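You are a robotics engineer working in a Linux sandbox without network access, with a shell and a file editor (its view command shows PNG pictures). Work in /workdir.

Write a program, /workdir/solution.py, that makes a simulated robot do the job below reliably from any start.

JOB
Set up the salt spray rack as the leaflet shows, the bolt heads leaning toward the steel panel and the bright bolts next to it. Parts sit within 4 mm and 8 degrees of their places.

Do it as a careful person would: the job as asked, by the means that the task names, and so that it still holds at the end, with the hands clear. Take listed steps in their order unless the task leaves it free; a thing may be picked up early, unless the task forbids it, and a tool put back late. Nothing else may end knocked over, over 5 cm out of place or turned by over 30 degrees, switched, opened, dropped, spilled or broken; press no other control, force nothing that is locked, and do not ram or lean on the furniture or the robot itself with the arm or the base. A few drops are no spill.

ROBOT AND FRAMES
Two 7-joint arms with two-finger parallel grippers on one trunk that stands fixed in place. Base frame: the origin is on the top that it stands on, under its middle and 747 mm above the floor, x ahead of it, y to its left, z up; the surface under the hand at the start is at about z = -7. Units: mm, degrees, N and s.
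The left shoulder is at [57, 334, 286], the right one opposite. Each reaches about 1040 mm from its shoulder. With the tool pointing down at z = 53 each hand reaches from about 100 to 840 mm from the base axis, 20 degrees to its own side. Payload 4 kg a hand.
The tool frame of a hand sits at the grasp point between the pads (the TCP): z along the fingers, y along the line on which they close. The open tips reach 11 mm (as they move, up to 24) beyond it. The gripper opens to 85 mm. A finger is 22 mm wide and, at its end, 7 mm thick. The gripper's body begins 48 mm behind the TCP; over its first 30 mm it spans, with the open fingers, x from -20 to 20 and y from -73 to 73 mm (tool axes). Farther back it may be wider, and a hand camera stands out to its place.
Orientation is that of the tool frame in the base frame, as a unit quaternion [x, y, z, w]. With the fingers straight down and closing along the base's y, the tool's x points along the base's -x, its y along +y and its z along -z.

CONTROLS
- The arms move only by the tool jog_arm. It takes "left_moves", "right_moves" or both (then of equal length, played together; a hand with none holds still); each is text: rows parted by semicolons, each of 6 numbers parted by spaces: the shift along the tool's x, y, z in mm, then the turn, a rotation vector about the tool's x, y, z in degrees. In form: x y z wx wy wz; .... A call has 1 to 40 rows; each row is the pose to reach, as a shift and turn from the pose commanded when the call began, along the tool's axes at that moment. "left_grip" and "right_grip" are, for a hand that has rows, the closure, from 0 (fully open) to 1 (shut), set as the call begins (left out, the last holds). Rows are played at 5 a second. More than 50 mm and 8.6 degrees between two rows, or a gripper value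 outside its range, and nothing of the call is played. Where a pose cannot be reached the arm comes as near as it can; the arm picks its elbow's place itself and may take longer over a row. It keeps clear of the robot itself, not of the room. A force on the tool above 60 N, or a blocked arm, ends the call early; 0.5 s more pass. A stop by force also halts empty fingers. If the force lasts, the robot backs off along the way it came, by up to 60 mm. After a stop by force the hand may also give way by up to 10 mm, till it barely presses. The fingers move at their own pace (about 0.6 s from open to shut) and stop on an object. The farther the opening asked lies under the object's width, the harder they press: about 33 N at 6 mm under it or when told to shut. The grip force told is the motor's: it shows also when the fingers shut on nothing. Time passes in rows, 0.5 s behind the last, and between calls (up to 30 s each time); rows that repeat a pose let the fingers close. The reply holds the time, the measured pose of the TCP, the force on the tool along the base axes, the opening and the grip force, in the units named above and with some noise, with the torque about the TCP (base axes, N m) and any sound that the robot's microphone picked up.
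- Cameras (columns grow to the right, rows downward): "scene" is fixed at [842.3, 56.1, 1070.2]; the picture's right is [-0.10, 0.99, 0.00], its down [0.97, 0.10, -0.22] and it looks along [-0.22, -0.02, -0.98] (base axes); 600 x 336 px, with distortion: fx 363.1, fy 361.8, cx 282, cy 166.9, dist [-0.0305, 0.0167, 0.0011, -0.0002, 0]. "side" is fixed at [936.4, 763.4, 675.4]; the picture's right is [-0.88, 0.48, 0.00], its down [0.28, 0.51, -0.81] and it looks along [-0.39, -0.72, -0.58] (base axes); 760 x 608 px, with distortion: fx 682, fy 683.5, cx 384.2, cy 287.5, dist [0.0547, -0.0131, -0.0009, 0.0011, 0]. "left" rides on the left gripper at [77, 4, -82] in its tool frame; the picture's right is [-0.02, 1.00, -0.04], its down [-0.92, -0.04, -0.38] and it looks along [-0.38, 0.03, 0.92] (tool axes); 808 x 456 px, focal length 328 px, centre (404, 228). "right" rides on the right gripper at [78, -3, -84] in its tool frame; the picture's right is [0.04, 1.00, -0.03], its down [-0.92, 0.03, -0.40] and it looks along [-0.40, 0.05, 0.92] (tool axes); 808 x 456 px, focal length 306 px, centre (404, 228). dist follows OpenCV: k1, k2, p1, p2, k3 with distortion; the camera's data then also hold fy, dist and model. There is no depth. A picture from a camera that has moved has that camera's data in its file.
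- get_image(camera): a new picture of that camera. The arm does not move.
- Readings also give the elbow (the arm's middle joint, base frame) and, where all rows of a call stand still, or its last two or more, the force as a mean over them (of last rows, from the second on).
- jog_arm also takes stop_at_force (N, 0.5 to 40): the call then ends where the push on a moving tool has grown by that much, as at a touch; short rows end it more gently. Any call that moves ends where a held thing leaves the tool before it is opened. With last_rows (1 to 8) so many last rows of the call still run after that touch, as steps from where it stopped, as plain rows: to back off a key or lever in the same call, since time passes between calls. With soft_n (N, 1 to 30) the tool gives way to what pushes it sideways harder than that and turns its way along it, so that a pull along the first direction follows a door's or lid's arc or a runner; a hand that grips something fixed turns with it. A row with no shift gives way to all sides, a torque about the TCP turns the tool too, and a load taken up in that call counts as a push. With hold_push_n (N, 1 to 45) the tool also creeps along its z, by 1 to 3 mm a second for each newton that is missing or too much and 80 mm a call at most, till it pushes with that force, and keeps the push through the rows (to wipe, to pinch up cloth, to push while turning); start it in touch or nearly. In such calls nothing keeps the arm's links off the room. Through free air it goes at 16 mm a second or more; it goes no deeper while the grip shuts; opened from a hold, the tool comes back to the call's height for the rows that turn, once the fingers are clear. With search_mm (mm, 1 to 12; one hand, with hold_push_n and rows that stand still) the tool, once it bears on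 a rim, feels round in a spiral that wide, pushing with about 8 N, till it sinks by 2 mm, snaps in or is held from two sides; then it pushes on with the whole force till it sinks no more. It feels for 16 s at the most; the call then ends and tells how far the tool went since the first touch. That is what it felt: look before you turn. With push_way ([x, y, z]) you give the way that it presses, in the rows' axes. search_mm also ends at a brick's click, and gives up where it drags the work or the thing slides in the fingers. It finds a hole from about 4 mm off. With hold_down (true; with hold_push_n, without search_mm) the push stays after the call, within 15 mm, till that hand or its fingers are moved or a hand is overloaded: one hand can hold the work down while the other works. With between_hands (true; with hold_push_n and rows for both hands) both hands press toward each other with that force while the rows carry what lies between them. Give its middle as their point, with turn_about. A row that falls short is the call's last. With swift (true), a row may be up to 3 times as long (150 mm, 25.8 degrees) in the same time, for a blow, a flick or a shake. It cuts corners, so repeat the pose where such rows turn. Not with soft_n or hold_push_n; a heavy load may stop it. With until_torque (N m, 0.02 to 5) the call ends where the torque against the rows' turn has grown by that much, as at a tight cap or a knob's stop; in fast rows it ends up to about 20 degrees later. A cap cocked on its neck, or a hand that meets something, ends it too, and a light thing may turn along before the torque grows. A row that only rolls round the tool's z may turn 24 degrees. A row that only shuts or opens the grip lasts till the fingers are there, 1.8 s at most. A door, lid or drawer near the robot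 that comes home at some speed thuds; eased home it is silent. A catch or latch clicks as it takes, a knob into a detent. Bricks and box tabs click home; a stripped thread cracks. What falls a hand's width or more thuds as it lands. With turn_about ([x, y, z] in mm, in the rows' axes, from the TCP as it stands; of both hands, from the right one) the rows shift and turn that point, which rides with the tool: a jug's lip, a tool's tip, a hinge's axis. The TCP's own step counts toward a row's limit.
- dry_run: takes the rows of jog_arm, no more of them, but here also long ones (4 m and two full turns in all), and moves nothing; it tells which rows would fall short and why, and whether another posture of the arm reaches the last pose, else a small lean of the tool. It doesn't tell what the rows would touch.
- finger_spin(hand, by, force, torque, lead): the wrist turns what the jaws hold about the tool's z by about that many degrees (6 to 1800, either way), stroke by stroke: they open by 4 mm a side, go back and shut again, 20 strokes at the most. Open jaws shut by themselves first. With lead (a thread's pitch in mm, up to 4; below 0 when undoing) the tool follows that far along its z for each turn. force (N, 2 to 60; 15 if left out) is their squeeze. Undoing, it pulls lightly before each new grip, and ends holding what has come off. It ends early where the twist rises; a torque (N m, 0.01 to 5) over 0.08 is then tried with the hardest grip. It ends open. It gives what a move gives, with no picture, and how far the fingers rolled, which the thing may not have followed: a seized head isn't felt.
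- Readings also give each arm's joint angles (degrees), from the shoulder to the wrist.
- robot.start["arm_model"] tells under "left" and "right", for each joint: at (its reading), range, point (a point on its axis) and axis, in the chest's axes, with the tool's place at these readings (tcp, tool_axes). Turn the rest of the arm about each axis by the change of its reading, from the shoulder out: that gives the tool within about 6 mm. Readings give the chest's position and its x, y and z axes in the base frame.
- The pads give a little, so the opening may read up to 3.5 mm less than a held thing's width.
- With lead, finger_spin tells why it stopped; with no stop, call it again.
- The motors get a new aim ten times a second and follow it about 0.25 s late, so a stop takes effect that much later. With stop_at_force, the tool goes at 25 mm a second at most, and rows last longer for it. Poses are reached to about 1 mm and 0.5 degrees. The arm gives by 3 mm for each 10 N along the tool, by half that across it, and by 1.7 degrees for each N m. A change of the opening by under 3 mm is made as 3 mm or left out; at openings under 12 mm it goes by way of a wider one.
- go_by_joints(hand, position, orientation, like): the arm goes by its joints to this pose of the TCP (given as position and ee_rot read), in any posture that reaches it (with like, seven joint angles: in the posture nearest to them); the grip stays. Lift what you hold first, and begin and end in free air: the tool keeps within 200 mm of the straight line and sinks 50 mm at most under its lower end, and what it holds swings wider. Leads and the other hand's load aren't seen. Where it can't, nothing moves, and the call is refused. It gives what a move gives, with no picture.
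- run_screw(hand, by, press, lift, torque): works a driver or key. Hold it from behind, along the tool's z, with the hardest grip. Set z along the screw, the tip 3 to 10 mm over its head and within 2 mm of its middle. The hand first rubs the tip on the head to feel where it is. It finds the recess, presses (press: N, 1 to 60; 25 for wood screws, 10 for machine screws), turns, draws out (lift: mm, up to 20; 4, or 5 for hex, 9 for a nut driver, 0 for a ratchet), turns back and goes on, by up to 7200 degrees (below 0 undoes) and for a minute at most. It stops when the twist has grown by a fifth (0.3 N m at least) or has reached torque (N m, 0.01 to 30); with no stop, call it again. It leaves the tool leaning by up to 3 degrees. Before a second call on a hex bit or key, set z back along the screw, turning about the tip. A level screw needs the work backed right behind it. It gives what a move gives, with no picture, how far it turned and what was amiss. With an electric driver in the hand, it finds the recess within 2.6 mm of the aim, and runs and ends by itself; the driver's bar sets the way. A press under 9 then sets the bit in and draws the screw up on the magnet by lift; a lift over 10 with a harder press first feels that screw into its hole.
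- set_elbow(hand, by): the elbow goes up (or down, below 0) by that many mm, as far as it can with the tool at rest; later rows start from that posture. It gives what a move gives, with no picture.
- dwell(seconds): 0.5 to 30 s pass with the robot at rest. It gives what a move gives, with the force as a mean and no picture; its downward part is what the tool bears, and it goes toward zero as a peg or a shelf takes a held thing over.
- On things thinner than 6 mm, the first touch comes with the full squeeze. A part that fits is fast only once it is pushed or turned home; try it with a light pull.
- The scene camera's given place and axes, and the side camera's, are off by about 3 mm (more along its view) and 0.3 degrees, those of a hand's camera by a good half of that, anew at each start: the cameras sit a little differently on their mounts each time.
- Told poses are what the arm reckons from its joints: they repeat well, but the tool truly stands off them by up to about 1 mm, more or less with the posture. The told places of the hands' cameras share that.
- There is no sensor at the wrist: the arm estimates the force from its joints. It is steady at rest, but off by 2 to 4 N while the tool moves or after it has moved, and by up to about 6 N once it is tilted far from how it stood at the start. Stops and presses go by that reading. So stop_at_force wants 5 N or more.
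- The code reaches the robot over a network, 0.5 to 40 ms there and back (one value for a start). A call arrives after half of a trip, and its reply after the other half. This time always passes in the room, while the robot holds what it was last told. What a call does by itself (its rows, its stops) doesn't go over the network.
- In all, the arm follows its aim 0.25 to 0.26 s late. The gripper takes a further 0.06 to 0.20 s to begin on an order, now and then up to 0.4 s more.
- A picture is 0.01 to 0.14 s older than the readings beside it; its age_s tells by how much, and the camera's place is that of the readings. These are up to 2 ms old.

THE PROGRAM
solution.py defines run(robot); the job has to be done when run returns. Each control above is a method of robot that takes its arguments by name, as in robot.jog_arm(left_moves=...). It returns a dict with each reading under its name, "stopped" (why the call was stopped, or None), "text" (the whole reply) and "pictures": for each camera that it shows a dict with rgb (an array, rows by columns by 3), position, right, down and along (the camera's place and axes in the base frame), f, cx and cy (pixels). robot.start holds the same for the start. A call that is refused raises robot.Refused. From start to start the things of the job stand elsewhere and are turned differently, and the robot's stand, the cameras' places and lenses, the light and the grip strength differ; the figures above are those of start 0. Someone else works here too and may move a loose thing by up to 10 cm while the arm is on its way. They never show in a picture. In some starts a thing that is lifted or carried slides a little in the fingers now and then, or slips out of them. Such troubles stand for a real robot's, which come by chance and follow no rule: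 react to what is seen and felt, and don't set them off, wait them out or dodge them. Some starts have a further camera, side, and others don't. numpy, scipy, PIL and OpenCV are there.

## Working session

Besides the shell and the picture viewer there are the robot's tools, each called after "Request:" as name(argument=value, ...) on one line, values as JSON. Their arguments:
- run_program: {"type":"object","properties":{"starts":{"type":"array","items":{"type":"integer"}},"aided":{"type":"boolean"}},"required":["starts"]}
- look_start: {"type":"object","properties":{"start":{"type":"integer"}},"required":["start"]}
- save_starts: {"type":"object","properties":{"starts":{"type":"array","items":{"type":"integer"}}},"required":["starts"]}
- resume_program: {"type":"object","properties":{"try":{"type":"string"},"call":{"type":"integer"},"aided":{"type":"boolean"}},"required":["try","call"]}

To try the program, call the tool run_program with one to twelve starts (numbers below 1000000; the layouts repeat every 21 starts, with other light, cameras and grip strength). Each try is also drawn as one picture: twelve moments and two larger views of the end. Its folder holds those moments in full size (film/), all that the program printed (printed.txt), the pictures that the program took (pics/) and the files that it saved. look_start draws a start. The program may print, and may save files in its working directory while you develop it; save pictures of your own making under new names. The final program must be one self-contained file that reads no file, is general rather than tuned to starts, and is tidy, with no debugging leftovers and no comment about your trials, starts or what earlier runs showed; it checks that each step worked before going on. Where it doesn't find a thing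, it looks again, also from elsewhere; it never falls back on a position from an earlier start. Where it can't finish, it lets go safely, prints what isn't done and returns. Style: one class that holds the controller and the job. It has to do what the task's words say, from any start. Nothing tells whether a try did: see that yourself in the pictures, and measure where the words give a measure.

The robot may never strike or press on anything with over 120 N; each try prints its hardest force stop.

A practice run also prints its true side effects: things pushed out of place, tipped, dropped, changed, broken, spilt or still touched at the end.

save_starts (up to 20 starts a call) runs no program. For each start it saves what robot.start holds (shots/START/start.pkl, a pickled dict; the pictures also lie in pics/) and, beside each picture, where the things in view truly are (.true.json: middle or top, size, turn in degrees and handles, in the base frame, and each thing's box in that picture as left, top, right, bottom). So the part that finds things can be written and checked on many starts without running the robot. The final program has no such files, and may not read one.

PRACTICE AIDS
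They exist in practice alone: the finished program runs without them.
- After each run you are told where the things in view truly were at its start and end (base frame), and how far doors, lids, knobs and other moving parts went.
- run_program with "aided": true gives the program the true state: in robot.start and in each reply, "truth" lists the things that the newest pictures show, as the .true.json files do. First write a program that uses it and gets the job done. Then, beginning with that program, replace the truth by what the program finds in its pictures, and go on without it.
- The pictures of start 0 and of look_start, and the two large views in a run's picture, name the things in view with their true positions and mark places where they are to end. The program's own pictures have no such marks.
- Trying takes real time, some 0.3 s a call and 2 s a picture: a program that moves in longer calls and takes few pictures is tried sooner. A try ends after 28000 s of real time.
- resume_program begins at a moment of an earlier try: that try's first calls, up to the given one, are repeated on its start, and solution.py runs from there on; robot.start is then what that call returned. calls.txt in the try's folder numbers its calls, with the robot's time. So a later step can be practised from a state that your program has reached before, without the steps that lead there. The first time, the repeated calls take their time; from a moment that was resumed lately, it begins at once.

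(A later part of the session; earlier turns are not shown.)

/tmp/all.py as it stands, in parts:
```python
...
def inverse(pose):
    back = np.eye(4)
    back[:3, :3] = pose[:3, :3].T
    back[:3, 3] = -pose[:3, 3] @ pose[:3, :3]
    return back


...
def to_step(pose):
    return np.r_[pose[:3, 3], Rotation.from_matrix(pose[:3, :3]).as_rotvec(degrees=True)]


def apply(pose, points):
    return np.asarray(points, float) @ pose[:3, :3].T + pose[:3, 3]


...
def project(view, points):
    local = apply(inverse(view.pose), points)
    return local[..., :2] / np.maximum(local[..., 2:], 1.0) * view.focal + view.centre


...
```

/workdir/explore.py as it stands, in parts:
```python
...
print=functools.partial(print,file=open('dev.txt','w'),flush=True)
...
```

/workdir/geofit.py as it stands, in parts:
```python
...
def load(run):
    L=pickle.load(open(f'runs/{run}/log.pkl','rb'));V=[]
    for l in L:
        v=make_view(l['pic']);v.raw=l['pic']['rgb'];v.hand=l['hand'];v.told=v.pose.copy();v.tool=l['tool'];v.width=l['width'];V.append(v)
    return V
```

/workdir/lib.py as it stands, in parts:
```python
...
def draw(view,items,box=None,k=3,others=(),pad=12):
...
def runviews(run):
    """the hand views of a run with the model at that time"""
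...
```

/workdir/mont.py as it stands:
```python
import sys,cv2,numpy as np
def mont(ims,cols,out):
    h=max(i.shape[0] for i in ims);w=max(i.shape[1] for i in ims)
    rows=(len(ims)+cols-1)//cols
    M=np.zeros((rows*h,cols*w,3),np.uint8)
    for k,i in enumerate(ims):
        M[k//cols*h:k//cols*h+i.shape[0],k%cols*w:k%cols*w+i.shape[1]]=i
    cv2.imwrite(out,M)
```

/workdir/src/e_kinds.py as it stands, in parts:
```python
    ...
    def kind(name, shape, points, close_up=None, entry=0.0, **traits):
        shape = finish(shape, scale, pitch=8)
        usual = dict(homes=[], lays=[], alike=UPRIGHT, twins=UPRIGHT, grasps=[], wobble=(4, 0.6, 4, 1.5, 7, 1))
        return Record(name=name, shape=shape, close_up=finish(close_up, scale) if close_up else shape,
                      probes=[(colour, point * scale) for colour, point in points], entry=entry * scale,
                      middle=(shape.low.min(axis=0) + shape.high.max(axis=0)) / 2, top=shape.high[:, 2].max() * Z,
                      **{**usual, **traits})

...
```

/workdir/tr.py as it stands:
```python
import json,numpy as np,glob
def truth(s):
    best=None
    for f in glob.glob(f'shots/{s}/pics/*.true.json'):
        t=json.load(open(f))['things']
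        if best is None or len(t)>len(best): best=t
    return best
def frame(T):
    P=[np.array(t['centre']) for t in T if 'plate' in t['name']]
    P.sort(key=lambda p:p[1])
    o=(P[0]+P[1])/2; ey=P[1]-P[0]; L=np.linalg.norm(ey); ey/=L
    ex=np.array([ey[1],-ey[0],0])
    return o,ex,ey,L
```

```bash
cd /workdir && cat src/h_control.py
```

```text
# ---------------------------------------------------------------- the robot at work

TOUCH = 8.0
MAX_SETBACKS = 8


class RackBuilder:
    """Drives the arms, keeps a model of the bench up to date and puts the rack together."""

    def __init__(self, robot):
        self.robot = robot
        self.state = dict(robot.start)
        self.aim = {hand: self.reading(hand) for hand in HANDS}
        self.aim_checks = {hand: 1 for hand in HANDS}
        self.true_to_told = {hand: np.eye(4) for hand in HANDS}
        self.fixed_cameras = [name for name in robot.start["pictures"] if name not in HANDS]
        self.brackets, self.mounts, self.greys = {}, {}, {}
        self.kit, self.scale = np.eye(4), USUAL_SCALE
        self.ground, self.fixtures, self.keep_out = [], [], []
        self.posts = [(robot_posts(), np.eye(4))]
        self.kinds, self.parts = {}, []
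        self.load = None
        self.last_seen = []

    # ------------------------------------------------------------ moving

    def reading(self, hand):
        pose = shift(*self.state[hand + "_position"])
        pose[:3, :3] = Rotation.from_quat(self.state[hand + "_ee_rot"]).as_matrix()
        return pose

    def opening(self, hand):
        return float(np.clip(self.state[hand + "_grip_width"], 0, FULL_WIDTH))

    def tool(self, hand):
        return inverse(self.true_to_told[hand]) @ self.aim[hand]

    def jog(self, hand, goals, **options):
        """One call that moves a hand through poses as the arm tells them; true if it got there."""
        rows = [to_step(inverse(self.aim[hand]) @ goal) for goal in goals]
        options[hand + "_moves"] = "; ".join(" ".join(f"{value:.3f}" for value in row) for row in rows)
        try:
            self.state.update(self.robot.jog_arm(**options))
        except self.robot.Refused:
            return False
        miss = to_step(inverse(goals[-1]) @ self.reading(hand))
        arrived = not self.state["stopped"] and length(miss[:3]) < 5 and length(miss[3:]) < 2.5
        # Rows count from the commanded pose, which the readings give only on average and in free air.
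        known = arrived and "hold_push_n" not in options
        self.aim_checks[hand] = min(self.aim_checks[hand] + 1, 6) if known else 1
        share = 0 if known and "stop_at_force" in options else 1 / self.aim_checks[hand]
        self.aim[hand] = goals[-1] @ to_pose(share * miss)
        logmove(self, hand, rows, miss, options)  #dev
        return arrived

    def play(self, hand, path, width=None, **options):
        if width is not None:
            options[hand + "_grip"] = float(np.clip(1 - width / FULL_WIDTH, 0, 1))
        path = lines_through(self.aim[hand], [self.true_to_told[hand] @ pose for pose in path], ROW_SHIFT + 4)
        return all(self.jog(hand, path[first:first + 20], **options) for first in range(0, len(path), 20))

    def move(self, hand, goal, pace=ROW_SHIFT, **options):
        return self.play(hand, line(self.tool(hand), goal, pace) + [goal], **options)

    def set_opening(self, hand, width):
        self.play(hand, [self.tool(hand)] * 3, width)

    def hand_body(self, hand):
        return gripper(round(self.opening(hand))), self.tool(hand)

    def bodies(self, without=None):
        """Everything known on the bench, as shapes with their poses."""
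        held = self.load.part if self.load else None
        parts = [(part.kind.shape, part.pose) for part in self.parts if part is not without and part is not held]
        return self.ground + self.fixtures + self.posts + self.keep_out + parts

    def route(self, hand, goal, width):
        """Up, across at the lowest height that clears everything, and down."""
        start, roll, bodies = self.tool(hand), self.state[hand + "_joint angles"][6], self.bodies()
        if length((goal - start)[:2, 3]) > 80:
            bodies.append((finish(block(rectangle(-900, 1200, -1200, 1200), 0, 100)), np.eye(4)))
        routes = []
        for height in np.arange(min(start[2, 3], goal[2, 3], 400), 460, 15):
            ends = [shift(z=max(height - pose[2, 3], 0)) @ pose for pose in (start, goal)]
            across = [eased(hand, pose) for pose in ends[:1] + sweep(hand, *ends, roll)]
            fine = lines_through(across[0], across, 25)
            gap = room(hand, fine, max(width or 0, self.opening(hand)), bodies, 20)
            if self.load and self.load.hand == hand:
                carried = np.vstack([apply(tool @ self.load.grip, self.load.part.kind.shape.skin) for tool in fine])
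                gap = min(gap, distances(carried, bodies, 20).min())
            routes.append((gap, ends, across))
            if gap >= 20:
                break
        _, ends, across = max(routes, key=lambda route: route[0])
        return [eased(hand, pose) for pose in line(start, ends[0], 25) + across[1:] + line(ends[1], goal, 25)] + [goal]

    def travel(self, hand, goal, width=None):
        """Takes a hand to a pose, once the other is out of the way unless that one holds a part."""
        if not self.load or self.load.hand == hand:
            self.park(OTHER[hand])
        if self.play(hand, self.route(hand, goal, width), width):
            return True
        return not self.state["stopped"] and self.unwind(hand) and self.play(hand, self.route(hand, goal, width), width)

    def unwind(self, hand):
        """Frees an arm that fell short at a joint's end by putting its elbow back on top."""
        try:
            self.state.update(self.robot.set_elbow(hand=hand, by=150))
        except self.robot.Refused:
            pass
        self.aim[hand] = self.reading(hand)
        log('   unwind', hand, self.state[hand + "_joint angles"])  #dev
        return self.move(hand, eased(hand, shift(z=20) @ self.tool(hand)))

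    def park(self, hand):
        parking = tool_pose([380, 520 * SIDE[hand], 330], np.zeros(3), 100 * SIDE[hand])
        for _ in range(3):
            if length((self.tool(hand) - parking)[:3, 3]) < 30 or self.play(hand, self.route(hand, parking, None)):
                return
            self.unwind(hand)

    # ------------------------------------------------------------ seeing

    def take_view(self, camera, picture=None):
        view = make_view(picture or self.robot.get_image(camera=camera)["pictures"][camera])
        if camera not in self.brackets:
            self.brackets[camera] = inverse(self.reading(camera)) @ view.pose if camera in HANDS else np.eye(4)
            self.mounts[camera], self.greys[camera] = self.brackets[camera], tint(np.full(3, 140.0))
        view.camera, view.grey, view.told = camera, self.greys[camera], view.pose @ inverse(self.brackets[camera])
        view.carrier, view.pose = view.told, view.told @ self.mounts[camera]
        hands = [self.hand_body(hand) for hand in HANDS if hand != camera]
        if camera in HANDS:
            hands.append((gripper(round(self.opening(camera))).fingers, view.carrier))
        view.clear[silhouette(view, hands, 3)] = 0
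        view.number = self.robot.count  #dev
        return view

    def look(self, hand):
        """A picture from a hand, with the arm's small error taken out by the kit's own edges."""
        view = self.take_view(hand)
        anchors = self.ground + self.fixtures
        others = self.bodies()[len(anchors):]
        if self.load:
            others.append((self.load.part.kind.shape, self.tool(self.load.hand) @ self.load.grip))
        found = fit(anchors, view.told, [1.2] * 3 + [0.05] * 3, [view], others, (7, 5, 3, 2, 2))
        self.true_to_told[hand] = found.motion
        view.carrier = inverse(found.motion) @ view.told
        view.pose = view.carrier @ self.mounts[hand]
        logview(self, view, found)  #dev
        return view

    def go_to_see(self, target, earlier=(), hands=HANDS, distance=300, side=Z):
        """Points a hand's camera at a place, from about a side but not as in earlier views; gives that hand."""
        options, bodies = [], self.bodies()
        holder = [self.hand_body(self.load.hand)] if self.load else []
        for tilt, bearing in product((8, 20, 32, 45, 58), range(0, 360, 30)):
            ray = (turn(z=bearing) @ turn(y=tilt))[:3, 2]
            eye = target + distance * ray
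            novelty = min([angle(ray, view.pose[:3, 3] - target) for view in earlier], default=90)
            poor = max(38 - novelty, 0) / 10 + (angle(ray, side) / 45) ** 2
            poor += 3 * hidden([target + 60 * ray], eye, bodies + holder, 5)[0]
            for hand, yaw in product(hands, range(0, 360, 30)):
                tool = turn(z=yaw) @ FINGERS_DOWN
                tool = turn(*swing(tool[:3, :3] @ GAZE, -ray)) @ tool
                tool = placed(tool, eye - tool[:3, :3] @ self.mounts[hand][:3, 3])
                way = to_step(inverse(self.tool(hand)) @ tool)
                options.append((poor + strain(hand, tool) + length(way[:3]) / 1000 + length(way[3:]) / 300, hand, tool))
        for cost, hand, tool in sorted(options, key=lambda option: option[0]):
            if (cost < np.inf and room(hand, [tool], FULL_WIDTH, bodies, 25) >= 25
                    and room(hand, [tool], FULL_WIDTH, holder, 60) >= 60):
                return hand if self.travel(hand, tool, FULL_WIDTH) else None
        return None

    def views_of(self, target, count=2, hands=HANDS, **manner):
        views = []
        for _ in range(count):
            hand = self.go_to_see(target, views, hands, **manner) or self.go_to_see(target, views, **manner)
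            views += [self.look(hand)] if hand else []
        return views

    # ------------------------------------------------------------ finding the kit

    def on_kit(self, pose):
        """A pose on the nominal kit, in the base frame."""
        return self.kit @ placed(pose, pose[:3, 3] * self.scale)

    def spot(self, x, y, z=20.0):
        return self.on_kit(shift(x, y, z))[:3, 3]

    def calibrate(self, views, reaches):
        """Fits the kit and the cameras to pictures; true if the kit's edges are then where they belong."""
        for hand in HANDS:
            self.mounts[hand] = fit_mount(self.brackets[hand], self.state[hand + "_grip_width"],
                                          [view for view in views if view.camera == hand])
        self.mounts.update({camera: np.eye(4) for camera in self.fixed_cameras})
        for view in views:
            view.carrier, view.pose = view.told, view.told @ self.mounts[view.camera]
        self.kit, self.scale = adjust(self.kit, self.scale, self.mounts, views, reaches)
        self.ground = [(finish(ground(), self.scale), self.kit)]
        self.fixtures = [(finish(fixtures(), self.scale), self.kit)]
        match = fit(self.fixtures + self.ground, self.kit, [0.1] * 6, views, reaches=[2]).match
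        log('kit', to_step(self.kit), self.scale, match)  #dev
        return match > 0.3

    def balance_colours(self, views):
        base = np.array([self.spot(x, y, BASE_LEVEL) for x in range(-60, 80, 6) for y in range(-140, 141, 6)])
        for camera in {view.camera for view in views}:
            seen = [sample(view.rgb, pixels)[sample(view.clear, pixels) > 0]
                    for view in views if view.camera == camera for pixels in [project(view, base)]]
            if sum(map(len, seen)):
                self.greys[camera][:] = np.median(tint(np.vstack(seen)), axis=0)

    def find_kit(self):
        """Finds the kit and gives pictures of the whole bench, or none if the kit isn't seen."""
        views = [self.take_view(camera, picture) for camera, picture in self.robot.start["pictures"].items()]
        for ahead in (450, 300, 600):
            self.kit, self.scale = find_mat(views), USUAL_SCALE
            if self.calibrate(views, (14, 12, 10, 8, 6, 4, 3, 2)):
                self.keep_out = [(finish(leaflet_space()), self.kit)]
                for hand, (x, y, count) in product(HANDS, ((60, 70, 1), (170, 300, 2), (-30, 370, 2))):
                    views += self.views_of(self.spot(x, y * SIDE[hand]), count, [hand])
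                if self.calibrate(views, (8, 6, 4, 3, 2, 2)):
                    self.balance_colours(views)
                    return views
            self.keep_out = [(finish(block(rectangle(-900, 1200, -1200, 1200), 0, 270)), np.eye(4))]
            for hand in HANDS:
                views += self.views_of(np.array([ahead, 200 * SIDE[hand], 0]), 1, [hand], distance=450)
        return []

    # ------------------------------------------------------------ finding the parts

    def bench(self):
        """A grid of points on whatever a part could lie on."""
        x, y = np.meshgrid(np.arange(-400, 340, 4), np.arange(-660, 660, 4), indexing="ij")
        return apply(self.kit, np.dstack([x, y, floor_level(x, y)]) * self.scale)

    def detect(self, kind, count, views):
        """Poses of up to so many parts of a kind, besides those already known."""
        known, found = self.bodies(), []
        core = np.array([point for _, point in kind.probes])

        def overlap(pose, bodies, reach):
            return np.mean(distances(apply(pose, core), bodies, 9) < reach)

        def starts():
            yield from [self.seat_pose(*seat) for seat in self.open_seats() if seat[0] == kind.name]
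            yield from [self.kit @ home for home in kind.homes]
            poses = likely_poses(kind, colour_evidence(views, kind, known[len(self.ground):]), self.bench(), self.kit)
            if kind.name == "leaflet":
                poses = [pose for pose in poses if length(pose[:3, 3] - self.spot(-250, 0)) < 220]
            yield from poses[:5 + 3 * count]

        for start in starts():
            result = fit_loose(kind, start, views, known)
            if result.quality > 0.3: log('   cand', kind.name, apply(inverse(self.kit) @ result.pose, kind.middle).round(), 'tilt', round(angle(result.pose[:3, 2], Z)), result.match, result.counts.sum(), overlap(result.pose, known, -1), result.quality)  #dev
            rivals = [overlap(result.pose, [(kind.shape, each.pose)], 3) > 0.2 for each in found]
            to_beat = max([each.quality for each, rival in zip(found, rivals) if rival], default=FAIR_MATCH)
            if overlap(result.pose, known, -1) < 0.55 and result.quality > to_beat:
                found = [each for each, rival in zip(found, rivals) if not rival] + [result]
            if sum(each.quality > SURE_MATCH for each in found) >= count:
                break
        return [each.pose for each in sorted(found, key=lambda each: -each.quality)[:count]]

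    def missing(self, name):
        return len(STEPS.get(name, [0])) - sum(part.kind.name == name for part in self.parts)

    def find_parts(self, views):
        for name, kind in self.kinds.items():
            if self.missing(name):
                for pose in self.detect(kind, self.missing(name), views):
                    self.parts.append(Record(kind=kind, pose=pose, seat=None, failures=[], mouth_known=False))
                    self.claim_seat(self.parts[-1])
        log('  missing', {name: self.missing(name) for name in self.kinds if self.missing(name)})  #dev

    def settled(self, kind, pose):
        """The pose put exactly on the floor or in the holder where it nearly rests, if it does."""
        local = inverse(self.kit) @ pose
        up = max((twin[:3, :3] @ rest[2, :3] for rest in kind.rests for twin in kind.twins), key=local[2, :3].dot)
        tilt, pivot = swing(local[:3, :3] @ up, Z), apply(local, kind.top if up[2] > 0.99 else kind.middle)
        local = shift(*pivot) @ turn(*tilt) @ shift(*-pivot) @ local
        floors = [home[2, 3] for home in kind.homes if length((home - local)[:2, 3]) < 5 and up[2] > 0.99]
        floors.append(floor_level(*pivot[:2] / self.scale) * self.scale)
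        rise = floors[0] - apply(local, kind.shape.corners)[:, 2].min()
        if length(tilt) < (10 if up[2] > 0.99 else 2.5) and abs(rise) < 3.5:
            return self.kit @ shift(z=rise) @ local
        return None

    def follow(self, part, views):
        """Refines a part's pose from close views; false if it isn't where it was."""
        kind, others = part.kind, self.bodies(without=part)
        pose, slack = self.settled(kind, part.pose), (2, 2, 0.2, 0.15, 0.15, 6)
        if pose is None:
            pose, slack = part.pose, (2, 2, 1, 2, 2, 6)
        found = fit([(kind.close_up, pose)], shift(*apply(pose, kind.middle)), slack, views, others, (7, 5, 3, 2, 2))
        colour = colour_match(kind, found.pose, views, others)
        log('   follow', kind.name, found.step, found.match, found.hits, found.counts, colour, 'settled' * (slack[2] < 1))  #dev
        if found.hits[-1] * colour < FAIR_MATCH * found.counts[-1] or found.match * colour < FAIR_MATCH:
            return False
        part.pose = found.pose
        return True

    def lose(self, part):
        """Forgets where a part is, and notes where to look for it."""
        log('  LOST', part.kind.name, apply(inverse(self.kit) @ part.pose, part.kind.middle).round(), part.seat, self.robot.count)  #dev
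        self.parts = [each for each in self.parts if each is not part]
        self.last_seen.append(apply(part.pose, part.kind.middle) * (1, 1, 0) + 40 * Z)

    def review(self, views):
        """Gives up every part that the views show clearly not to be where it was."""
        for part in [part for part in self.parts if part.kind.name in STEPS]:
            kind, others = part.kind, self.bodies(without=part)
            middle = apply(part.pose, kind.middle)
            near = [view for view in views if length(view.pose[:3, 3] - middle) < 400]
            if near:
                found = fit([(kind.shape, part.pose)], shift(*middle), (2, 2, 1, 2, 2, 6), near, others, (4, 3, 2))
                if found.counts.sum() > 40 and found.match < 0.5: log('   review', kind.name, part.seat, found.match, found.counts)  #dev
                if found.counts.sum() > 40 and found.match < 0.27:
                    self.lose(part)

    def search(self, spots, name=None):
        """Looks at places, one after the other, till the parts of a kind (or all) are found."""
        views = []
        for spot in spots:
            fresh = self.views_of(spot)
            self.review(fresh)
            views = views[-6:] + fresh
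            if fresh:
                self.find_parts(views + [self.take_view(camera) for camera in self.fixed_cameras])
            if not any(self.missing(each) for each in ([name] if name else STEPS)):
                break
        self.last_seen = []

    def search_bench(self, name):
        places = ((-20, 40), (190, 100), (60, 260), (190, 420), (-20, 520), (-150, 330))
        self.search([self.spot(x, y * SIDE[hand]) for hand in HANDS for x, y in places], name)

    def find_mouth(self, tube):
        """Looks into both ends of a lying tube and turns its pose so that the open one is its top."""
        ends = [tube.pose, tube.pose @ shift(*tube.kind.top) @ turn(y=180)]
        views = [self.views_of(apply(end, tube.kind.top), 1, distance=190, side=end[:3, 2] + 0.6 * Z) for end in ends]
        if any(views) and self.follow(tube, sum(views, [])):
            ends = [tube.pose, tube.pose @ shift(*tube.kind.top) @ turn(y=180)]
            scores = [openness(end, self.scale, seen) for end, seen in zip(ends, views)]
            log('   mouth', scores)  #dev
            tube.pose, tube.mouth_known = ends[int(np.argmax(scores))], True
        else:
            self.lose(tube)
```

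```bash
cd /workdir && cat src/i_handle.py src/z_dev.py
```

```text
    # ------------------------------------------------------------ choosing a grasp

    def best_way(self, hand, grasp, poses, bodies, drop):
        """The easiest of some equivalent poses of a part for a grasp, and how far short of it the hand must stay."""
        best = None
        for cost, pose in sorted(((effort(hand, pose @ grasp.tool), pose) for pose in poses), key=lambda way: way[0]):
            if cost >= (best.cost if best else np.inf):
                break
            for play in grasp.plays:
                short, gap = 0.0, finger_room(hand, pose @ grasp.tool, grasp.width, play, bodies)
                while gap < 1.2 and short + 1.5 - gap <= drop:
                    short += 1.5 - gap
                    tool = shift(*short * way_out(pose)) @ pose @ grasp.tool
                    gap = finger_room(hand, tool, grasp.width, play, bodies)
                total = cost + (1 - gap / 8) ** 2 + short / 20 + (grasp.plays[0] - play) / 6
                if gap > 0.3 and (not best or total < best.cost):
                    best = Record(cost=total, hand=hand, grasp=grasp, pose=pose, short=short, play=play)
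                if not -4 < gap < 1.2:
                    break
        return best

    def ways(self, part, pose, like=None, drop=0.0):
        """How the hands can hold a part at a pose: any grasp that works, or one answer for each of some ways."""
        bodies, poses = self.bodies(without=part), [pose @ twin for twin in part.kind.twins]
        if like is not None:
            return [self.best_way(way.hand, way.grasp, poses, bodies, drop) for way in like]
        ways = [self.best_way(hand, grasp, poses, bodies, drop) for grasp in part.kind.grasps for hand in HANDS]
        return [way for way in ways if way]

    def pair(self, part, takes, puts):
        """The plan with the least strain and the most room, and not one that has failed."""
        plans = [Record(take=take, put=put, cost=take.grasp.cost + take.cost + put.cost
                        + 1.5 * sum(hand == take.hand and grasp is take.grasp for hand, grasp in part.failures))
                 for take, put in zip(takes, puts) if take and put]
        return min(plans, key=lambda plan: plan.cost, default=None)

    def spare_poses(self, part):
        """Free holders, and poses on free places of the mat, in which a part could be set down."""
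        kind, things = part.kind, self.bodies(without=part)[len(self.ground):]
        grid = np.array([self.spot(x, y, 0) for x in range(-40, 190, 10) for y in range(-370, 371, 10)])
        free, spots = distances(grid + 6 * Z, things, 60), []
        for spot in grid[np.argsort(-free)]:
            if len(spots) < 10 and all(length(spot - other) > 110 for other in spots):
                spots.append(spot)
        laid = [placed(self.kit, spot) @ resting(kind, lay) for lay in kind.lays for spot in spots]
        return [pose for poses, bodies in (([self.kit @ home for home in kind.homes], things[1:]), (laid, things))
                for pose in poses if distances(apply(pose, kind.shape.skin), bodies, 8).min() >= 8]

    def plan_stopover(self, part, takes, goal=None):
        """A plan that sets a part down elsewhere, if possible so that it can go on from there to a goal."""
        puts, best = self.ways(part, goal, drop=part.kind.drop) if goal is not None else [], None
        for pose in self.spare_poses(part):
            plan = self.pair(part, takes, self.ways(part, pose, takes, 1))
            if plan and (not best or plan.cost < best.cost):
                onward = self.pair(part, self.ways(part, pose, puts), puts)
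                plan.cost += onward.cost if onward else 20 + 20 * (length((pose - part.pose)[:2, 3]) < 150)
                best = plan if not best or plan.cost < best.cost else best
        return best

    def choose(self, parts, goal):
        """A part and a plan: straight to the goal, else by way of another place, else clearing the way first."""
        parts = sorted(parts, key=lambda part: length((part.pose - goal)[:2, 3]) + 200 * len(part.failures))
        options = []
        for part in parts:
            takes = self.ways(part, part.pose)
            plan = self.pair(part, takes, self.ways(part, goal, takes, part.kind.drop))
            if plan:
                return part, plan
            options.append((part, takes, goal))
        for other in self.parts:
            if not other.seat and 0 < length((other.pose - parts[0].pose)[:2, 3]) < 170:
                options.append((other, self.ways(other, other.pose), None))
        for part, takes, target in options:
            plan = takes and self.plan_stopover(part, takes, target)
            if plan:
                log('  STOPOVER', part.kind.name, to_step(inverse(self.kit) @ plan.put.pose).round(), target is None)  #dev
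                return part, plan
        return None, None

    # ------------------------------------------------------------ taking and setting down

    def approach(self, part, way):
        """Looks at a part from two sides on the way in and puts the open fingers round it."""
        hand, grasp, views = way.hand, way.grasp, []
        width, above = grasp.width + way.play, eased(hand, part.pose @ grasp.tool @ shift(z=-LOOK_BACK))
        besides = [pose for pose in (above @ shift(y=50), above @ shift(y=-50))
                   if strain(hand, pose) < np.inf and room(hand, [pose], width, self.bodies(), 15) >= 15]
        if not self.travel(hand, max(besides, key=lambda pose: pose[2, 3], default=above), width):
            return False
        for backs in ((LOOK_BACK, LOOK_CLOSE, LOOK_CLOSE), (LOOK_CLOSE - 5,)):
            views.append(self.look(hand))
            if not self.follow(part, views):
                self.lose(part)
                return False
            if not self.play(hand, [eased(hand, part.pose @ grasp.tool @ shift(z=-back), 1) for back in backs]):
                return False
        return self.move(hand, part.pose @ grasp.tool, 5, stop_at_force=TOUCH + 2)

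    def pick(self, part, way):
        """Grips a part and draws it out of wherever it stands."""
        hand, grasp = way.hand, way.grasp
        part.pose = way.pose
        if not self.approach(part, way):
            self.move(hand, self.tool(hand) @ shift(z=-LOOK_CLOSE), 12)
            return False
        off = to_step(inverse(self.reading(hand)) @ self.true_to_told[hand] @ part.pose @ grasp.tool)
        self.set_opening(hand, grasp.width - 10)
        grip = to_pose(off * (1, 0, 1, 0, 1, 0)) @ inverse(grasp.tool)
        self.load = Record(hand=hand, part=part, grip=grip, width=self.opening(hand), eyes=[hand])
        log('   gripped', grasp.width, self.opening(hand))  #dev
        if abs(self.load.width - grasp.width) > 5:
            self.release(way)
            self.lose(part)
            return False
        self.move(hand, shift(*28 * way_out(part.pose)) @ self.tool(hand), 6)
        return self.still_holding()

    def release(self, way):
        self.set_opening(way.hand, way.grasp.width + way.play)
        self.load = None
        self.play(way.hand, [eased(way.hand, self.tool(way.hand) @ shift(z=-back), 1) for back in (8, 18, 30, 45, 60, 60)])

    def held_pose(self):
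        return inverse(self.true_to_told[self.load.hand]) @ self.reading(self.load.hand) @ self.load.grip

    def still_holding(self):
        """Whether the fingers still feel the part; one that has slipped out counts as lost."""
        load = self.load
        if load and self.opening(load.hand) < max(load.width - 6.5, 0.8):
            load.part.pose = self.held_pose()
            self.lose(load.part)
            self.load = None
        return self.load is not None

    def check_grip(self):
        """Measures how the part sits in the fingers and gives how far it has slid, or infinity if it isn't seen."""
        load, kind = self.load, self.load.part.kind
        views = [self.look(hand) for hand in load.eyes]
        tool = views[0].carrier
        pose, pads = tool @ load.grip, tool @ shift(z=fingertip(load.width) - 8)
        found = fit_held(kind, pose, pads, views, self.bodies())
        log('   grip', to_step(inverse(pads) @ found.pose @ inverse(pose) @ pads), found.match, found.counts, 'SLID' * bool(apart(kind, pose, found.pose) > 3))  #dev
        if found.match < FAIR_MATCH:
            return np.inf
        load.grip = inverse(tool) @ found.pose
        return apart(kind, pose, found.pose)

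    def call_watcher(self):
        """Brings the free hand's camera to see the held part from another side."""
        load = self.load
        if len(load.eyes) == 1:
            pose = self.held_pose()
            face = self.tool(load.hand)[:3, 1]
            side = face * np.sign(face[2]) + 0.3 * Z if load.part.kind.name == "panel" else Z - SIDE[load.hand] * Y
            if self.go_to_see(pose[:3, 3], hands=[OTHER[load.hand]], side=side):
                load.eyes.append(OTHER[load.hand])

    def lower(self, way, entry):
        """Carries the held part over a place and lowers it in by sight and touch; true once it is there."""
        load, hand, kind, out = self.load, way.hand, self.load.part.kind, way_out(way.pose)

        def over(height):
            return eased(hand, shift(*height * out) @ way.pose @ inverse(load.grip), 1.05)

        def height():
            return (self.held_pose() - way.pose)[:3, 3] @ out

        def is_down():
            return height() < max(way.short + 2.5, min(kind.drop, entry / 2))

        def line_up():
            for gap in (25, 7, 7, 7):
                if not (self.move(hand, over(entry + gap), 15, stop_at_force=20) and self.still_holding()):
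                    return False
                if self.check_grip() < 3 and gap < 25:
                    return True
            return False

        for attempt in range(5):
            if not self.still_holding():
                return False
            if length((self.tool(hand) - over(entry + 25))[:3, 3]) > 30:
                load.eyes = [hand]
                if not self.travel(hand, over(entry + 25)):
                    continue
            if kind.name == "panel" or attempt > 1:
                self.call_watcher()
            if not line_up():
                continue
            self.move(hand, over(entry + 5))
            self.move(hand, over(way.short), max((entry + 5 - way.short) / 18, 2), stop_at_force=TOUCH)
            log('   down', height(), 'entry', entry, 'short', way.short)  #dev
            if not is_down() and attempt and entry and self.still_holding():
                push = [float(value) for value in -out @ self.tool(hand)[:3, :3]]
                self.play(hand, [self.tool(hand)] * 2, hold_push_n=10, search_mm=2 + attempt, push_way=push)
                log('   SEARCHED', height())  #dev
            if self.still_holding() and is_down():
                self.check_grip()
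                off = (self.held_pose() - way.pose)[:3, 3] - height() * out
                log('   placed', height(), length(off))  #dev
                if is_down() and length(off) < 4.5:
                    return True
            if self.still_holding():
                self.move(hand, shift(*(entry + 10 - height()) * out) @ self.tool(hand), 6)
        return False

    def set_down_anywhere(self, take):
        """Puts the held part back, or on a spare place, or at worst straight down till it touches."""
        part = self.load.part
        if self.lower(take, 20) or not self.still_holding():
            return
        plan = self.plan_stopover(part, [take])
        if not (plan and self.lower(plan.put, 20)) and self.still_holding():
            lowest = apply(self.held_pose(), part.kind.shape.corners)[:, 2].min()
            self.move(take.hand, shift(z=self.kit[2, 3] - lowest) @ self.tool(take.hand), 5, stop_at_force=TOUCH)

    def transfer(self, part, plan):
        """Moves a part as planned and looks where it has come to rest."""
        part.failures.append((plan.take.hand, plan.take.grasp))
        if not self.pick(part, plan.take):
            return
        to_seat = self.seat_at(part.kind, plan.put.pose)
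        if not self.lower(plan.put, part.kind.entry if to_seat else 20) and self.still_holding():
            self.set_down_anywhere(plan.take)
        if self.still_holding():
            part.pose = self.held_pose()
            gap = (part.pose - plan.put.pose)[:3, 3]
            if length(gap) < part.kind.drop + 5:
                part.pose = plan.put.pose
            self.release(plan.put)
            if not self.follow(part, [self.look(plan.put.hand)]) or (to_seat and not self.claim_seat(part)):
                self.lose(part)

    # ------------------------------------------------------------ the job

    def seated(self):
        return {part.seat: part for part in self.parts if part.seat}

    def undone(self):
        return [(name, place) for name in STEPS for place in STEPS[name] if (name, place) not in self.seated()]

    def open_seats(self):
        """The empty seats of the leaflet's first unfinished step."""
        undone = self.undone()
        return [seat for seat in undone if seat[0] == undone[0][0]]

    def seat_pose(self, name, place):
        """Where a part belongs; place counts along the kit's y, for bars along its x."""
        if name.endswith("bolt"):
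            bar = self.seated()["bar", 1 if name == "bright bolt" else -1]
            return bar.pose @ turn(y=SLOPE) @ shift(0, 48 * place * self.scale, -38 * self.scale) @ turn(z=90)
        if name == "funnel":
            tube = self.seated()["tube", place]
            return placed(self.kit, apply(tube.pose, 84.2 * self.scale * Z))
        return self.on_kit({"plate": shift(0, 85 * place, 4), "bar": shift(30 * place, 0, 82.8),
                            "panel": PANEL_CLIP @ shift(z=8.5), "tube": shift(0, 126.5 * place, 4)}[name])

    def seat_at(self, kind, pose):
        """The open seat that a part at a pose fills, if any."""
        for seat, twin in product(self.open_seats(), kind.twins):
            if seat[0] == kind.name:
                error = inverse(self.seat_pose(*seat)) @ pose @ twin
                if (length(apply(error, kind.top) - kind.top) < 4 and angle(error[:3, 2], Z) < 7.5
                        and angle(error[:3, 0], X) < 32):
                    return seat
        return None

    def claim_seat(self, part):
        """Notes that a part is seated, if it is; the seat then leaves it only a little play."""
        seat = self.seat_at(part.kind, part.pose)
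        if seat:
            exact = self.seat_pose(*seat)
            log('  SEATED', seat, apply(inverse(exact) @ part.pose, part.kind.top) - part.kind.top, round(angle(exact[:3, 2], part.pose[:3, 2]), 1), self.robot.count)  #dev
            part.seat, part.pose = seat, exact @ shift(*0.7 * np.clip((inverse(exact) @ part.pose)[:2, 3], -1, 1))
        return seat

    def advance(self):
        """Does the next thing toward the first empty seat."""
        name, place = self.open_seats()[0]
        loose = [part for part in self.parts if part.kind.name == name and not part.seat]
        for part in loose:
            if name == "tube" and not part.mouth_known and abs(part.pose[2, 2]) < 0.7:
                return self.find_mouth(part)
        part, plan = self.choose(loose, self.seat_pose(name, place)) if loose else (None, None)
        log('==', name, place, self.robot.count, plan and (plan.take.hand, 'costs', np.round([plan.take.grasp.cost, plan.take.cost, plan.put.cost], 2), 'short', round(plan.put.short), 'lean', [round(angle((w.pose @ w.grasp.tool)[:3, 2], -Z)) for w in (plan.take, plan.put)]))  #dev
        if plan:
            self.transfer(part, plan)
        elif self.missing(name):
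            self.search_bench(name)
        else:
            self.lose(loose[0])

    def work(self):
        """Fills the seats in the leaflet's order till all are filled or one keeps failing."""
        setbacks = {}
        while self.undone() and setbacks.get(self.undone()[0], 0) < MAX_SETBACKS:
            checkpoint(self)  #dev
            setbacks[self.undone()[0]] = setbacks.get(self.undone()[0], 0) + 1
            self.advance()
            if self.last_seen:
                self.search(self.last_seen * 2)
            if not self.undone():
                self.search([self.spot(20, 0, 90)])

    def build(self):
        views = self.find_kit()
        if views:
            self.kinds, keep_out, self.keep_out = part_kinds(self.scale), self.keep_out, []
            self.find_parts(views)
            if self.missing("leaflet"):
                self.keep_out = keep_out
            self.work()
        for hand in HANDS:
            self.park(hand)
        if self.undone():
            print("Not in the rack:", ", ".join(name for name, _ in self.undone()))


def run(robot):
    RackBuilder(robot).build()


import pickle, time, traceback
np.set_printoptions(suppress=True, precision=2, linewidth=220)
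_out = open('dev.txt', 'w') if not globals().get('REPLAY') else None
def log(*a):
    print(*[round(float(x), 3) if isinstance(x, (float, np.floating)) else x for x in a], file=_out, flush=True)
def logmove(s, hand, rows, miss, options):
    st = s.state; arm = posture(hand, s.reading(hand))
    way = unit(arm.wrist - shoulder(hand)); up = unit(Z - way * way[2]); e = np.array(st[hand + '_elbow']) - shoulder(hand)
    sw = SIDE[hand] * np.degrees(np.arctan2(e @ np.cross(up, way), e @ up))
    q = st[hand + '_joint angles']
    log('      #%d %s n%d' % (s.robot.count, hand[0], len(rows)), 'd', rows[-1][:3].round(1), 'miss', miss.round(1), 'F', st[hand + '_ft_force'], 'w', st[hand + '_grip_width'],
        'j6 %d/%d j7 %d/%d sw %d sp %d' % (q[5], arm.bend, q[6], arm.roll, sw, arm.span), {k: v for k, v in options.items() if 'moves' not in k and 'grip' not in k and k != 'push_way'} or '',
        'STOP ' + str(st['stopped']) if st['stopped'] else '', 'SHORT' if not st['stopped'] and (length(miss[:3]) > 4 or length(miss[3:]) > 2) else '', s.robot.extra or '')
_views = []
def logview(s, view, found):
    log('      look', view.camera[0], view.number, found.step[:3].round(1), found.hits, found.counts)
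    _views.append(dict(number=view.number, camera=view.camera, pose=view.pose, carrier=view.carrier, clear=cv2.imencode('.png', view.clear)[1], grey=view.grey, kit=s.kit, scale=s.scale,
        parts=[(p.kind.name, p.pose, p.seat) for p in s.parts if not (s.load and s.load.part is p)], load=s.load and (s.load.part.kind.name, s.held_pose())))
def checkpoint(s):
    if not globals().get('REPLAY'): pickle.dump({k: v for k, v in vars(s).items() if k not in ('robot', 'state')}, open('state%d.pkl' % s.robot.count, 'wb'))
class Tape:
    def __init__(s, robot):
        s.r = robot; s.start = robot.start; s.Refused = robot.Refused; s.count = 0; s.extra = None; s.tape = [('start', {}, s.strip(robot.start))]; s.spent = 0
    def strip(s, o):
        o = dict(o); o['pictures'] = {c: {k: v for k, v in p.items() if k != 'rgb'} for c, p in o.get('pictures', {}).items()}; return o
    def __getattr__(s, name):
        def call(**k):
            t = time.time(); s.count += 1
            try: o = getattr(s.r, name)(**k)
            except s.Refused as e:
                log('REFUSED', name, e); s.tape.append((name, k, None)); raise
            s.spent += time.time() - t
            s.extra = {a: b for a, b in o.items() if a not in s.start and 'allow' not in a}
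            s.tape.append((name, k, s.strip(o))); return o
        return call
def run(robot):
    tape = Tape(robot); t = time.time()
    try: main(tape)
    except Exception:
        log(traceback.format_exc()); print(traceback.format_exc()[-600:])
    finally:
        log('calls', tape.count, 'real', time.time() - t, 'in robot', tape.spent)
        pickle.dump(tape.tape, open('tape.pkl', 'wb')); pickle.dump(_views, open('views.pkl', 'wb'))
```

```bash
cd /workdir && ls runs && cat s.py lib.py build.py ed.py && python3 s.py 010_start39 | cut -c1-200 | head -90
```

```text
003_start1
004_start1
004_start8
005_start1
005_start8
006_start1
007_start0
007_start10
007_start13
007_start15
007_start18
007_start2
007_start20
008_start8
009_start22
010_start21
010_start31
010_start34
010_start39
import sys,glob,re
for d in sorted(sum([glob.glob(f'runs/{a}*') for a in sys.argv[1:]],[])):
    print('#####',d,open(d+'/printed.txt').read().strip()[-300:]);head=None;n=0
    for l in open(d+'/dev.txt'):
        l=re.sub(r' +',' ',l.replace('np.float64','').replace('array','')).strip()
        if l.startswith('=='): head=l
        n+='SEATED' in l
        if re.search(r'LOST|STOP|SHORT|SEARCHED|REFUSED|Error|SLID|unwind|mouth|missing {.+}|None$',l):
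            if head and head!=l: print(re.sub(r"[(),']",'',head));head=None
            print('  ',re.sub(r'F \[.*?\] ','',l)[:230])
        if l.startswith('calls'): print('  seated',n,l)
import pickle,json,os,sys,glob,time
os.environ.setdefault('OMP_NUM_THREADS','1')
_s=''.join(open(_f).read() for _f in sorted(glob.glob('/workdir/src/[a-y]_*.py')));open('/tmp/all.py','w').write(_s);exec(compile(_s,'/tmp/all.py','exec'))
from mont import mont
import tr
np.set_printoptions(suppress=True,precision=2,linewidth=200)
def log(*a): print(*a)
def draw(view,items,box=None,k=3,others=(),pad=12):
    im=np.ascontiguousarray(getattr(view,'raw',view.rgb)[...,::-1]).astype(np.uint8)
    if box is None:
        P=np.vstack([project(view,apply(p,s.corners)) for s,p in items]);box=np.r_[np.maximum(P.min(0)-pad,0),np.minimum(P.max(0)+pad,im.shape[1::-1])].astype(int)
    if isinstance(box,int): box=(0,0,im.shape[1],im.shape[0])
    x0,y0,x1,y1=box
    if x1-x0<5 or y1-y0<5: return np.zeros((5,5,3),np.uint8)
    if k>20: k=k/max(x1-x0,y1-y0)
    im=cv2.resize(im[y0:y1,x0:x1],None,fx=k,fy=k,interpolation=cv2.INTER_CUBIC)
    if items:
      for u in project(view,visible_edges(view,items,others)[0]):
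        cv2.circle(im,tuple((((u-[x0,y0]+.5)*k-.5)*16).astype(int).tolist()),16,(255,0,255),-1,cv2.LINE_AA,4)
    return im
def truekit(st):
    T=tr.truth(st);o,ex,ey,L=tr.frame(T);s=L/430;a=np.degrees(np.arctan2(ex[1],ex[0]))
    return shift(o[0],o[1],o[2]-47*s)@turn(z=a)@shift(x=5*s),s
REPLAY=True
exec(compile(open('/workdir/src/z_dev.py').read(),'z_dev','exec'))
class End(Exception): pass
class Replay:
    """feeds the recorded replies of a run"""
    class Refused(Exception): pass
    def __init__(s,run,upto=10**9):
        s.dir=glob.glob(f'/workdir/runs/{run}')[0];s.tape=pickle.load(open(s.dir+'/tape.pkl','rb'));s.count=0;s.extra=None;s.upto=upto;s.files=sorted(glob.glob(s.dir+'/pics/*.png'),key=lambda f:int(os.path.basename(f).split('_')[0]))[len(s.tape[0][2]['pictures']):];s.file=dict(zip([i for i,t in enumerate(s.tape) if i and t[2] and t[2]['pictures']],s.files));s.start=s.reply(0);s.number=int(s.dir.split('start')[-1].split('_')[0])
    def reply(s,n):
        o=dict(s.tape[n][2]);o['pictures']={c:dict(p,rgb=cv2.imread(s.file[n] if n else f'{s.dir}/pics/000_{c}.png')[...,::-1]) for c,p in o['pictures'].items()};return o
    def __getattr__(s,name):
        def call(**k):
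            s.count+=1
            if s.count>=min(len(s.tape),s.upto+1) or s.tape[s.count][0]!=name: raise End(f'{s.count} {name}')
            return s.reply(s.count)
        return call
def runviews(run):
    """the hand views of a run with the model at that time"""
    r=Replay(run);out=[];K=None
    for d in pickle.load(open(r.dir+'/views.pkl','rb')):
        p=r.reply(d['number'])['pictures'][d['camera']];v=make_view(p);v.raw=p['rgb'];vars(v).update(d);v.clear=cv2.imdecode(d['clear'],0)
        if K is None or K[0]!=v.scale: K=v.scale,part_kinds(v.scale),finish(ground(),v.scale),finish(fixtures(),v.scale)
        v.kinds=K[1];v.anchors=[(K[2],v.kit),(K[3],v.kit)];v.bodies=v.anchors+[(K[1][n].shape,p) for n,p,s in v.parts];out.append(v)
    return out
import sys,glob,re
# build.py [final | tail.py]
src=''.join(open(f).read() for f in sorted(glob.glob('/workdir/src/[a-y]_*.py')))
if sys.argv[1:]==['final']:
    src=''.join(l for l in src.splitlines(True) if '#dev' not in l)
else:
    src=src.replace('def run(robot):','def main(robot):')+open('/workdir/src/z_dev.py').read()+''.join(open(f).read() for f in sys.argv[1:])
compile(src,'solution.py','exec');open('/workdir/solution.py','w').write(src);print(len(src.splitlines()),'lines')
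def sub(f,*pairs):
    f='/workdir/src/'+f+'.py';s=open(f).read()
    for a,b in zip(pairs[::2],pairs[1::2]):
        assert s.count(a)==1,(f,a,s.count(a)); s=s.replace(a,b)
    open(f,'w').write(s)
def put(f,name,text):
    """replace a def (top-level or method) by text"""
    import re
    f='/workdir/src/'+f+'.py';s=open(f).read()
    m=re.search(r'^( *)def '+name+r'\(',s,re.M);ind=len(m.group(1))
    e=re.compile(r'\n+(?= {0,%d}\S)'%ind).search(s,m.end());e=e.start()+1 if e else len(s)
    open(f,'w').write(s[:m.start()]+text.strip('\n')+'\n'+s[e:] if text else s[:m.start()]+s[e:].lstrip('\n'))
##### runs/010_start39 Not in the rack: black bolt, bright bolt, bright bolt, bright bolt, panel, tube, tube, funnel, funnel
== black bolt 1 103 left costs [0.  0.  0.71] short 1 lean [1 20]
   LOST black bolt [-34. 48. 71.] None 122
== black bolt 0 129 right costs [0.  0.  0.71] short 1 lean [3 20]
   LOST black bolt [-34. -0. 71.] None 150
   STOPOVER bright bolt [ 144. -275. 3. 0. -0. 60.] True
   == black bolt -1 179 None
== black bolt -1 179 None
   LOST black bolt [256. 307. -1.] None 179
   == black bolt -1 185 None
== black bolt -1 185 None
   LOST black bolt [247. 308. -1.] None 185
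   == black bolt -1 191 None
== black bolt -1 191 None
   LOST black bolt [247. 308. -1.] None 191
   == black bolt -1 197 None
== black bolt -1 197 None
   LOST black bolt [244. 308. -1.] None 197
   == black bolt -1 203 None
== black bolt -1 203 None
   LOST black bolt [246. 308. -0.] None 203
   == black bolt -1 209 None
== black bolt -1 209 None
   LOST black bolt [244. 308. -1.] None 209
   == black bolt -1 215 None
== black bolt -1 215 None
   LOST black bolt [246. 308. -1.] None 215
  seated 6 calls 222 real 452.012 in robot 394.857
```

```bash
cd /workdir && ls runs/010_start39 runs/010_start39/film && grep -n "cand black" runs/010_start39/dev.txt | cut -c1-160 | head -30; cat > t16.py <<'E'
from lib import *
V=runviews('010_start39')
ims=[]
for v in V:
    if v.number in (181,183,187,189) or 175<v.number<192:
        k=v.kinds['black bolt'];c=project(v,apply(v.kit,[246,308,0])).astype(int)
        ims.append(draw(v,[],(max(c[0]-90,0),max(c[1]-60,0),c[0]+90,c[1]+60),3))
mont(ims[-4:],2,'v/a.png')
E
python3 t16.py
```

```text
runs/010_start39:
calls.txt
dev.txt
film
film.png
pics
printed.txt
solution.py
state103.pkl
state129.pkl
state156.pkl
state179.pkl
state185.pkl
state191.pkl
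state197.pkl
state203.pkl
state209.pkl
state215.pkl
state24.pkl
state44.pkl
state63.pkl
state82.pkl
tape.pkl
views.pkl

runs/010_start39/film:
00_0s.png
01_27s.png
02_58s.png
03_75s.png
04_96s.png
05_129s.png
06_170s.png
07_208s.png
08_253s.png
09_303s.png
10_324s.png
11_347s.png
37:   cand black bolt [ 144. -318.   29.] tilt 3 0.696 317 0.4 0.696
38:   cand black bolt [256. 307.  -1.] tilt 106 0.467 436 0.0 0.467
39:   cand black bolt [168. 251.  26.] tilt 1 0.679 440 0.0 0.679
40:   cand black bolt [ 144. -318.   29.] tilt 3 0.699 317 0.4 0.699
204:   cand black bolt [-32.  48.  70.] tilt 19 0.665 165 0.2 0.665
243:   cand black bolt [-32.  -1.  70.] tilt 19 0.722 171 0.2 0.722
286:   cand black bolt [247. 308.  -1.] tilt 94 0.491 327 0.0 0.491
294:   cand black bolt [247. 308.  -1.] tilt 91 0.476 323 0.0 0.476
302:   cand black bolt [144. 317.   9.] tilt 7 0.35 192 0.7 0.342
303:   cand black bolt [244. 308.  -1.] tilt 95 0.454 310 0.0 0.454
304:   cand black bolt [274. 310.   2.] tilt 16 0.31 221 0.3 0.31
305:   cand black bolt [240. 308.  19.] tilt 18 0.405 294 0.0 0.381
313:   cand black bolt [246. 308.  -0.] tilt 89 0.472 330 0.0 0.472
314:   cand black bolt [268. 306.  19.] tilt 19 0.325 315 0.0 0.302
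322:   cand black bolt [244. 308.  -1.] tilt 93 0.41 329 0.0 0.41
330:   cand black bolt [246. 308.  -1.] tilt 90 0.517 316 0.0 0.517
338:   cand black bolt [256. 307.  -1.] tilt 95 0.5 321 0.0 0.5
```

View /workdir/v/a.png

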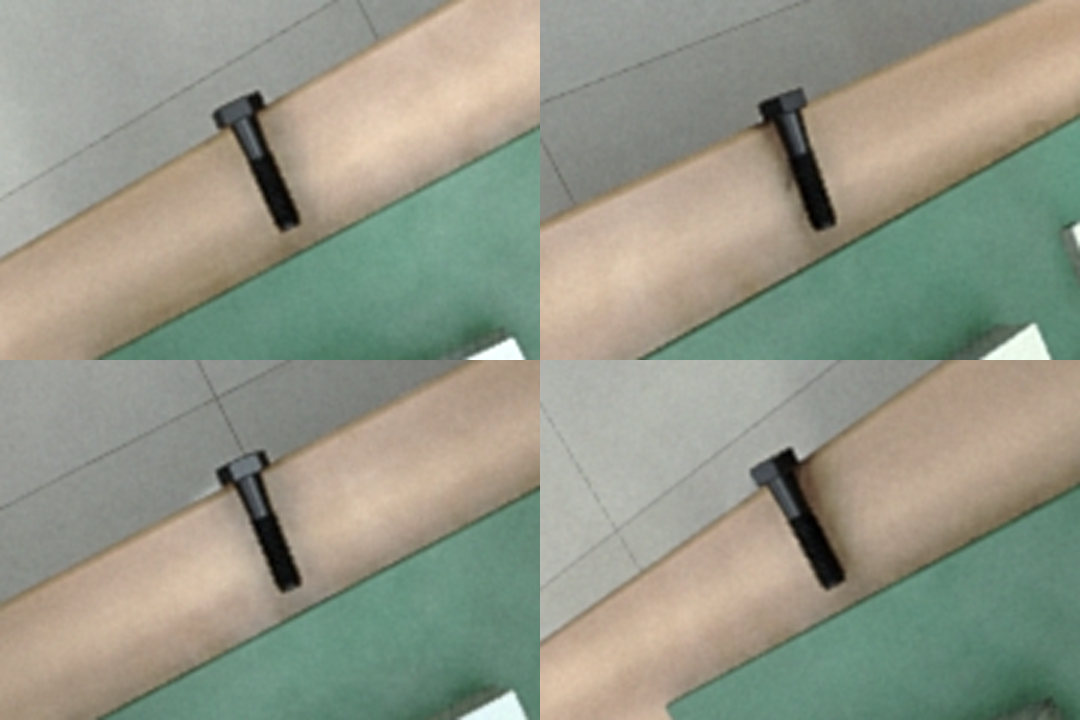

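```bash
cd /workdir && cat tr.py | head -30; python3 -c "
import tr
for s in (18,39):
    T=tr.truth(s)
    for t in (T.items() if isinstance(T,dict) else T):
        if 'bolt' in str(t)[:60]: print(s,str(t)[:200])
"; cat > t16.py <<'E'
from lib import *
V=runviews('010_start39')
ims=[]
S=pickle.load(open('runs/010_start39/state185.pkl','rb'))
p=[p for p in S['parts'] if p.kind.name=='black bolt' and not p.seat][0]
print(to_step(inverse(S['kit'])@p.pose), (inverse(S['kit'])@p.pose)[:3,2])
for v in V:
    if 179<v.number<192:
        k=v.kinds['black bolt'];c=project(v,apply(v.kit,[246,308,0])).astype(int)
        ims.append(draw(v,[(k.shape,p.pose)],(max(c[0]-60,0),max(c[1]-40,0),c[0]+60,c[1]+40),4.5))
mont(ims[-4:],2,'v/a.png')
E
python3 t16.py
```

```text
import json,numpy as np,glob
def truth(s):
    best=None
    for f in glob.glob(f'shots/{s}/pics/*.true.json'):
        t=json.load(open(f))['things']
        if best is None or len(t)>len(best): best=t
    return best
def frame(T):
    P=[np.array(t['centre']) for t in T if 'plate' in t['name']]
    P.sort(key=lambda p:p[1])
    o=(P[0]+P[1])/2; ey=P[1]-P[0]; L=np.linalg.norm(ey); ey/=L
    ex=np.array([ey[1],-ey[0],0])
    return o,ex,ey,L
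18 {'name': 'bright specimen bolt', 'centre': [550.0, -263.0, 32.0], 'size': [18.0, 21.0, 52.0], 'yaw': 1.0, 'tilt': 0, 'foot_top_z': [6.0, 58.0], 'box': [277, 240, 285, 253]}
18 {'name': 'bright specimen bolt', 'centre': [592.0, 515.0, 32.0], 'size': [18.0, 21.0, 52.0], 'yaw': 93.0, 'tilt': 0, 'foot_top_z': [6.0, 58.0], 'box': [463, 476, 474, 497]}
18 {'name': 'bright specimen bolt', 'centre': [603.0, -190.0, 32.0], 'size': [18.0, 21.0, 52.0], 'yaw': -28.0, 'tilt': 0, 'foot_top_z': [6.0, 58.0], 'box': [274, 266, 282, 286]}
18 {'name': 'black specimen bolt', 'centre': [570.0, 350.0, 32.0], 'size': [18.0, 21.0, 52.0], 'yaw': -114.0, 'tilt': 0, 'foot_top_z': [6.0, 58.0], 'box': [421, 413, 431, 432]}
18 {'name': 'black specimen bolt', 'centre': [653.0, 410.0, 5.0], 'size': [18.0, 21.0, 52.0], 'yaw': 86.0, 'tilt': 86, 'foot_top_z': [-10.0, 21.0], 'box': [397, 464, 422, 482]}
18 {'name': 'black specimen bolt', 'centre': [568.0, -219.0, 35.0], 'size': [18.0, 21.0, 52.0], 'yaw': -108.0, 'tilt': 0, 'foot_top_z': [9.0, 61.0], 'box': [280, 253, 289, 266]}
39 {'name': 'bright specimen bolt', 'centre': [550.0, -263.0, 32.0], 'size': [18.0, 21.0, 52.0], 'yaw': 1.0, 'tilt': 0, 'foot_top_z': [6.0, 58.0], 'box': [288, 540, 304, 560]}
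39 {'name': 'bright specimen bolt', 'centre': [592.0, 515.0, 32.0], 'size': [18.0, 21.0, 52.0], 'yaw': 93.0, 'tilt': 0, 'foot_top_z': [6.0, 58.0], 'box': [470, 178, 481, 201]}
39 {'name': 'bright specimen bolt', 'centre': [603.0, -190.0, 32.0], 'size': [18.0, 21.0, 52.0], 'yaw': -28.0, 'tilt': 0, 'foot_top_z': [6.0, 58.0], 'box': [345, 504, 358, 525]}
39 {'name': 'black specimen bolt', 'centre': [570.0, 350.0, 32.0], 'size': [18.0, 21.0, 52.0], 'yaw': -114.0, 'tilt': 0, 'foot_top_z': [6.0, 58.0], 'box': [436, 232, 446, 256]}
39 {'name': 'black specimen bolt', 'centre': [653.0, 410.0, 5.0], 'size': [18.0, 21.0, 52.0], 'yaw': 86.0, 'tilt': 86, 'foot_top_z': [-10.0, 21.0], 'box': [475, 238, 502, 251]}
39 {'name': 'black specimen bolt', 'centre': [568.0, -219.0, 35.0], 'size': [18.0, 21.0, 52.0], 'yaw': -108.0, 'tilt': 0, 'foot_top_z': [9.0, 61.0], 'box': [314, 513, 328, 532]}
[ 272.5   305.99    0.56  126.65  -18.39 -119.9 ] [-0.99  0.08 -0.06]
```

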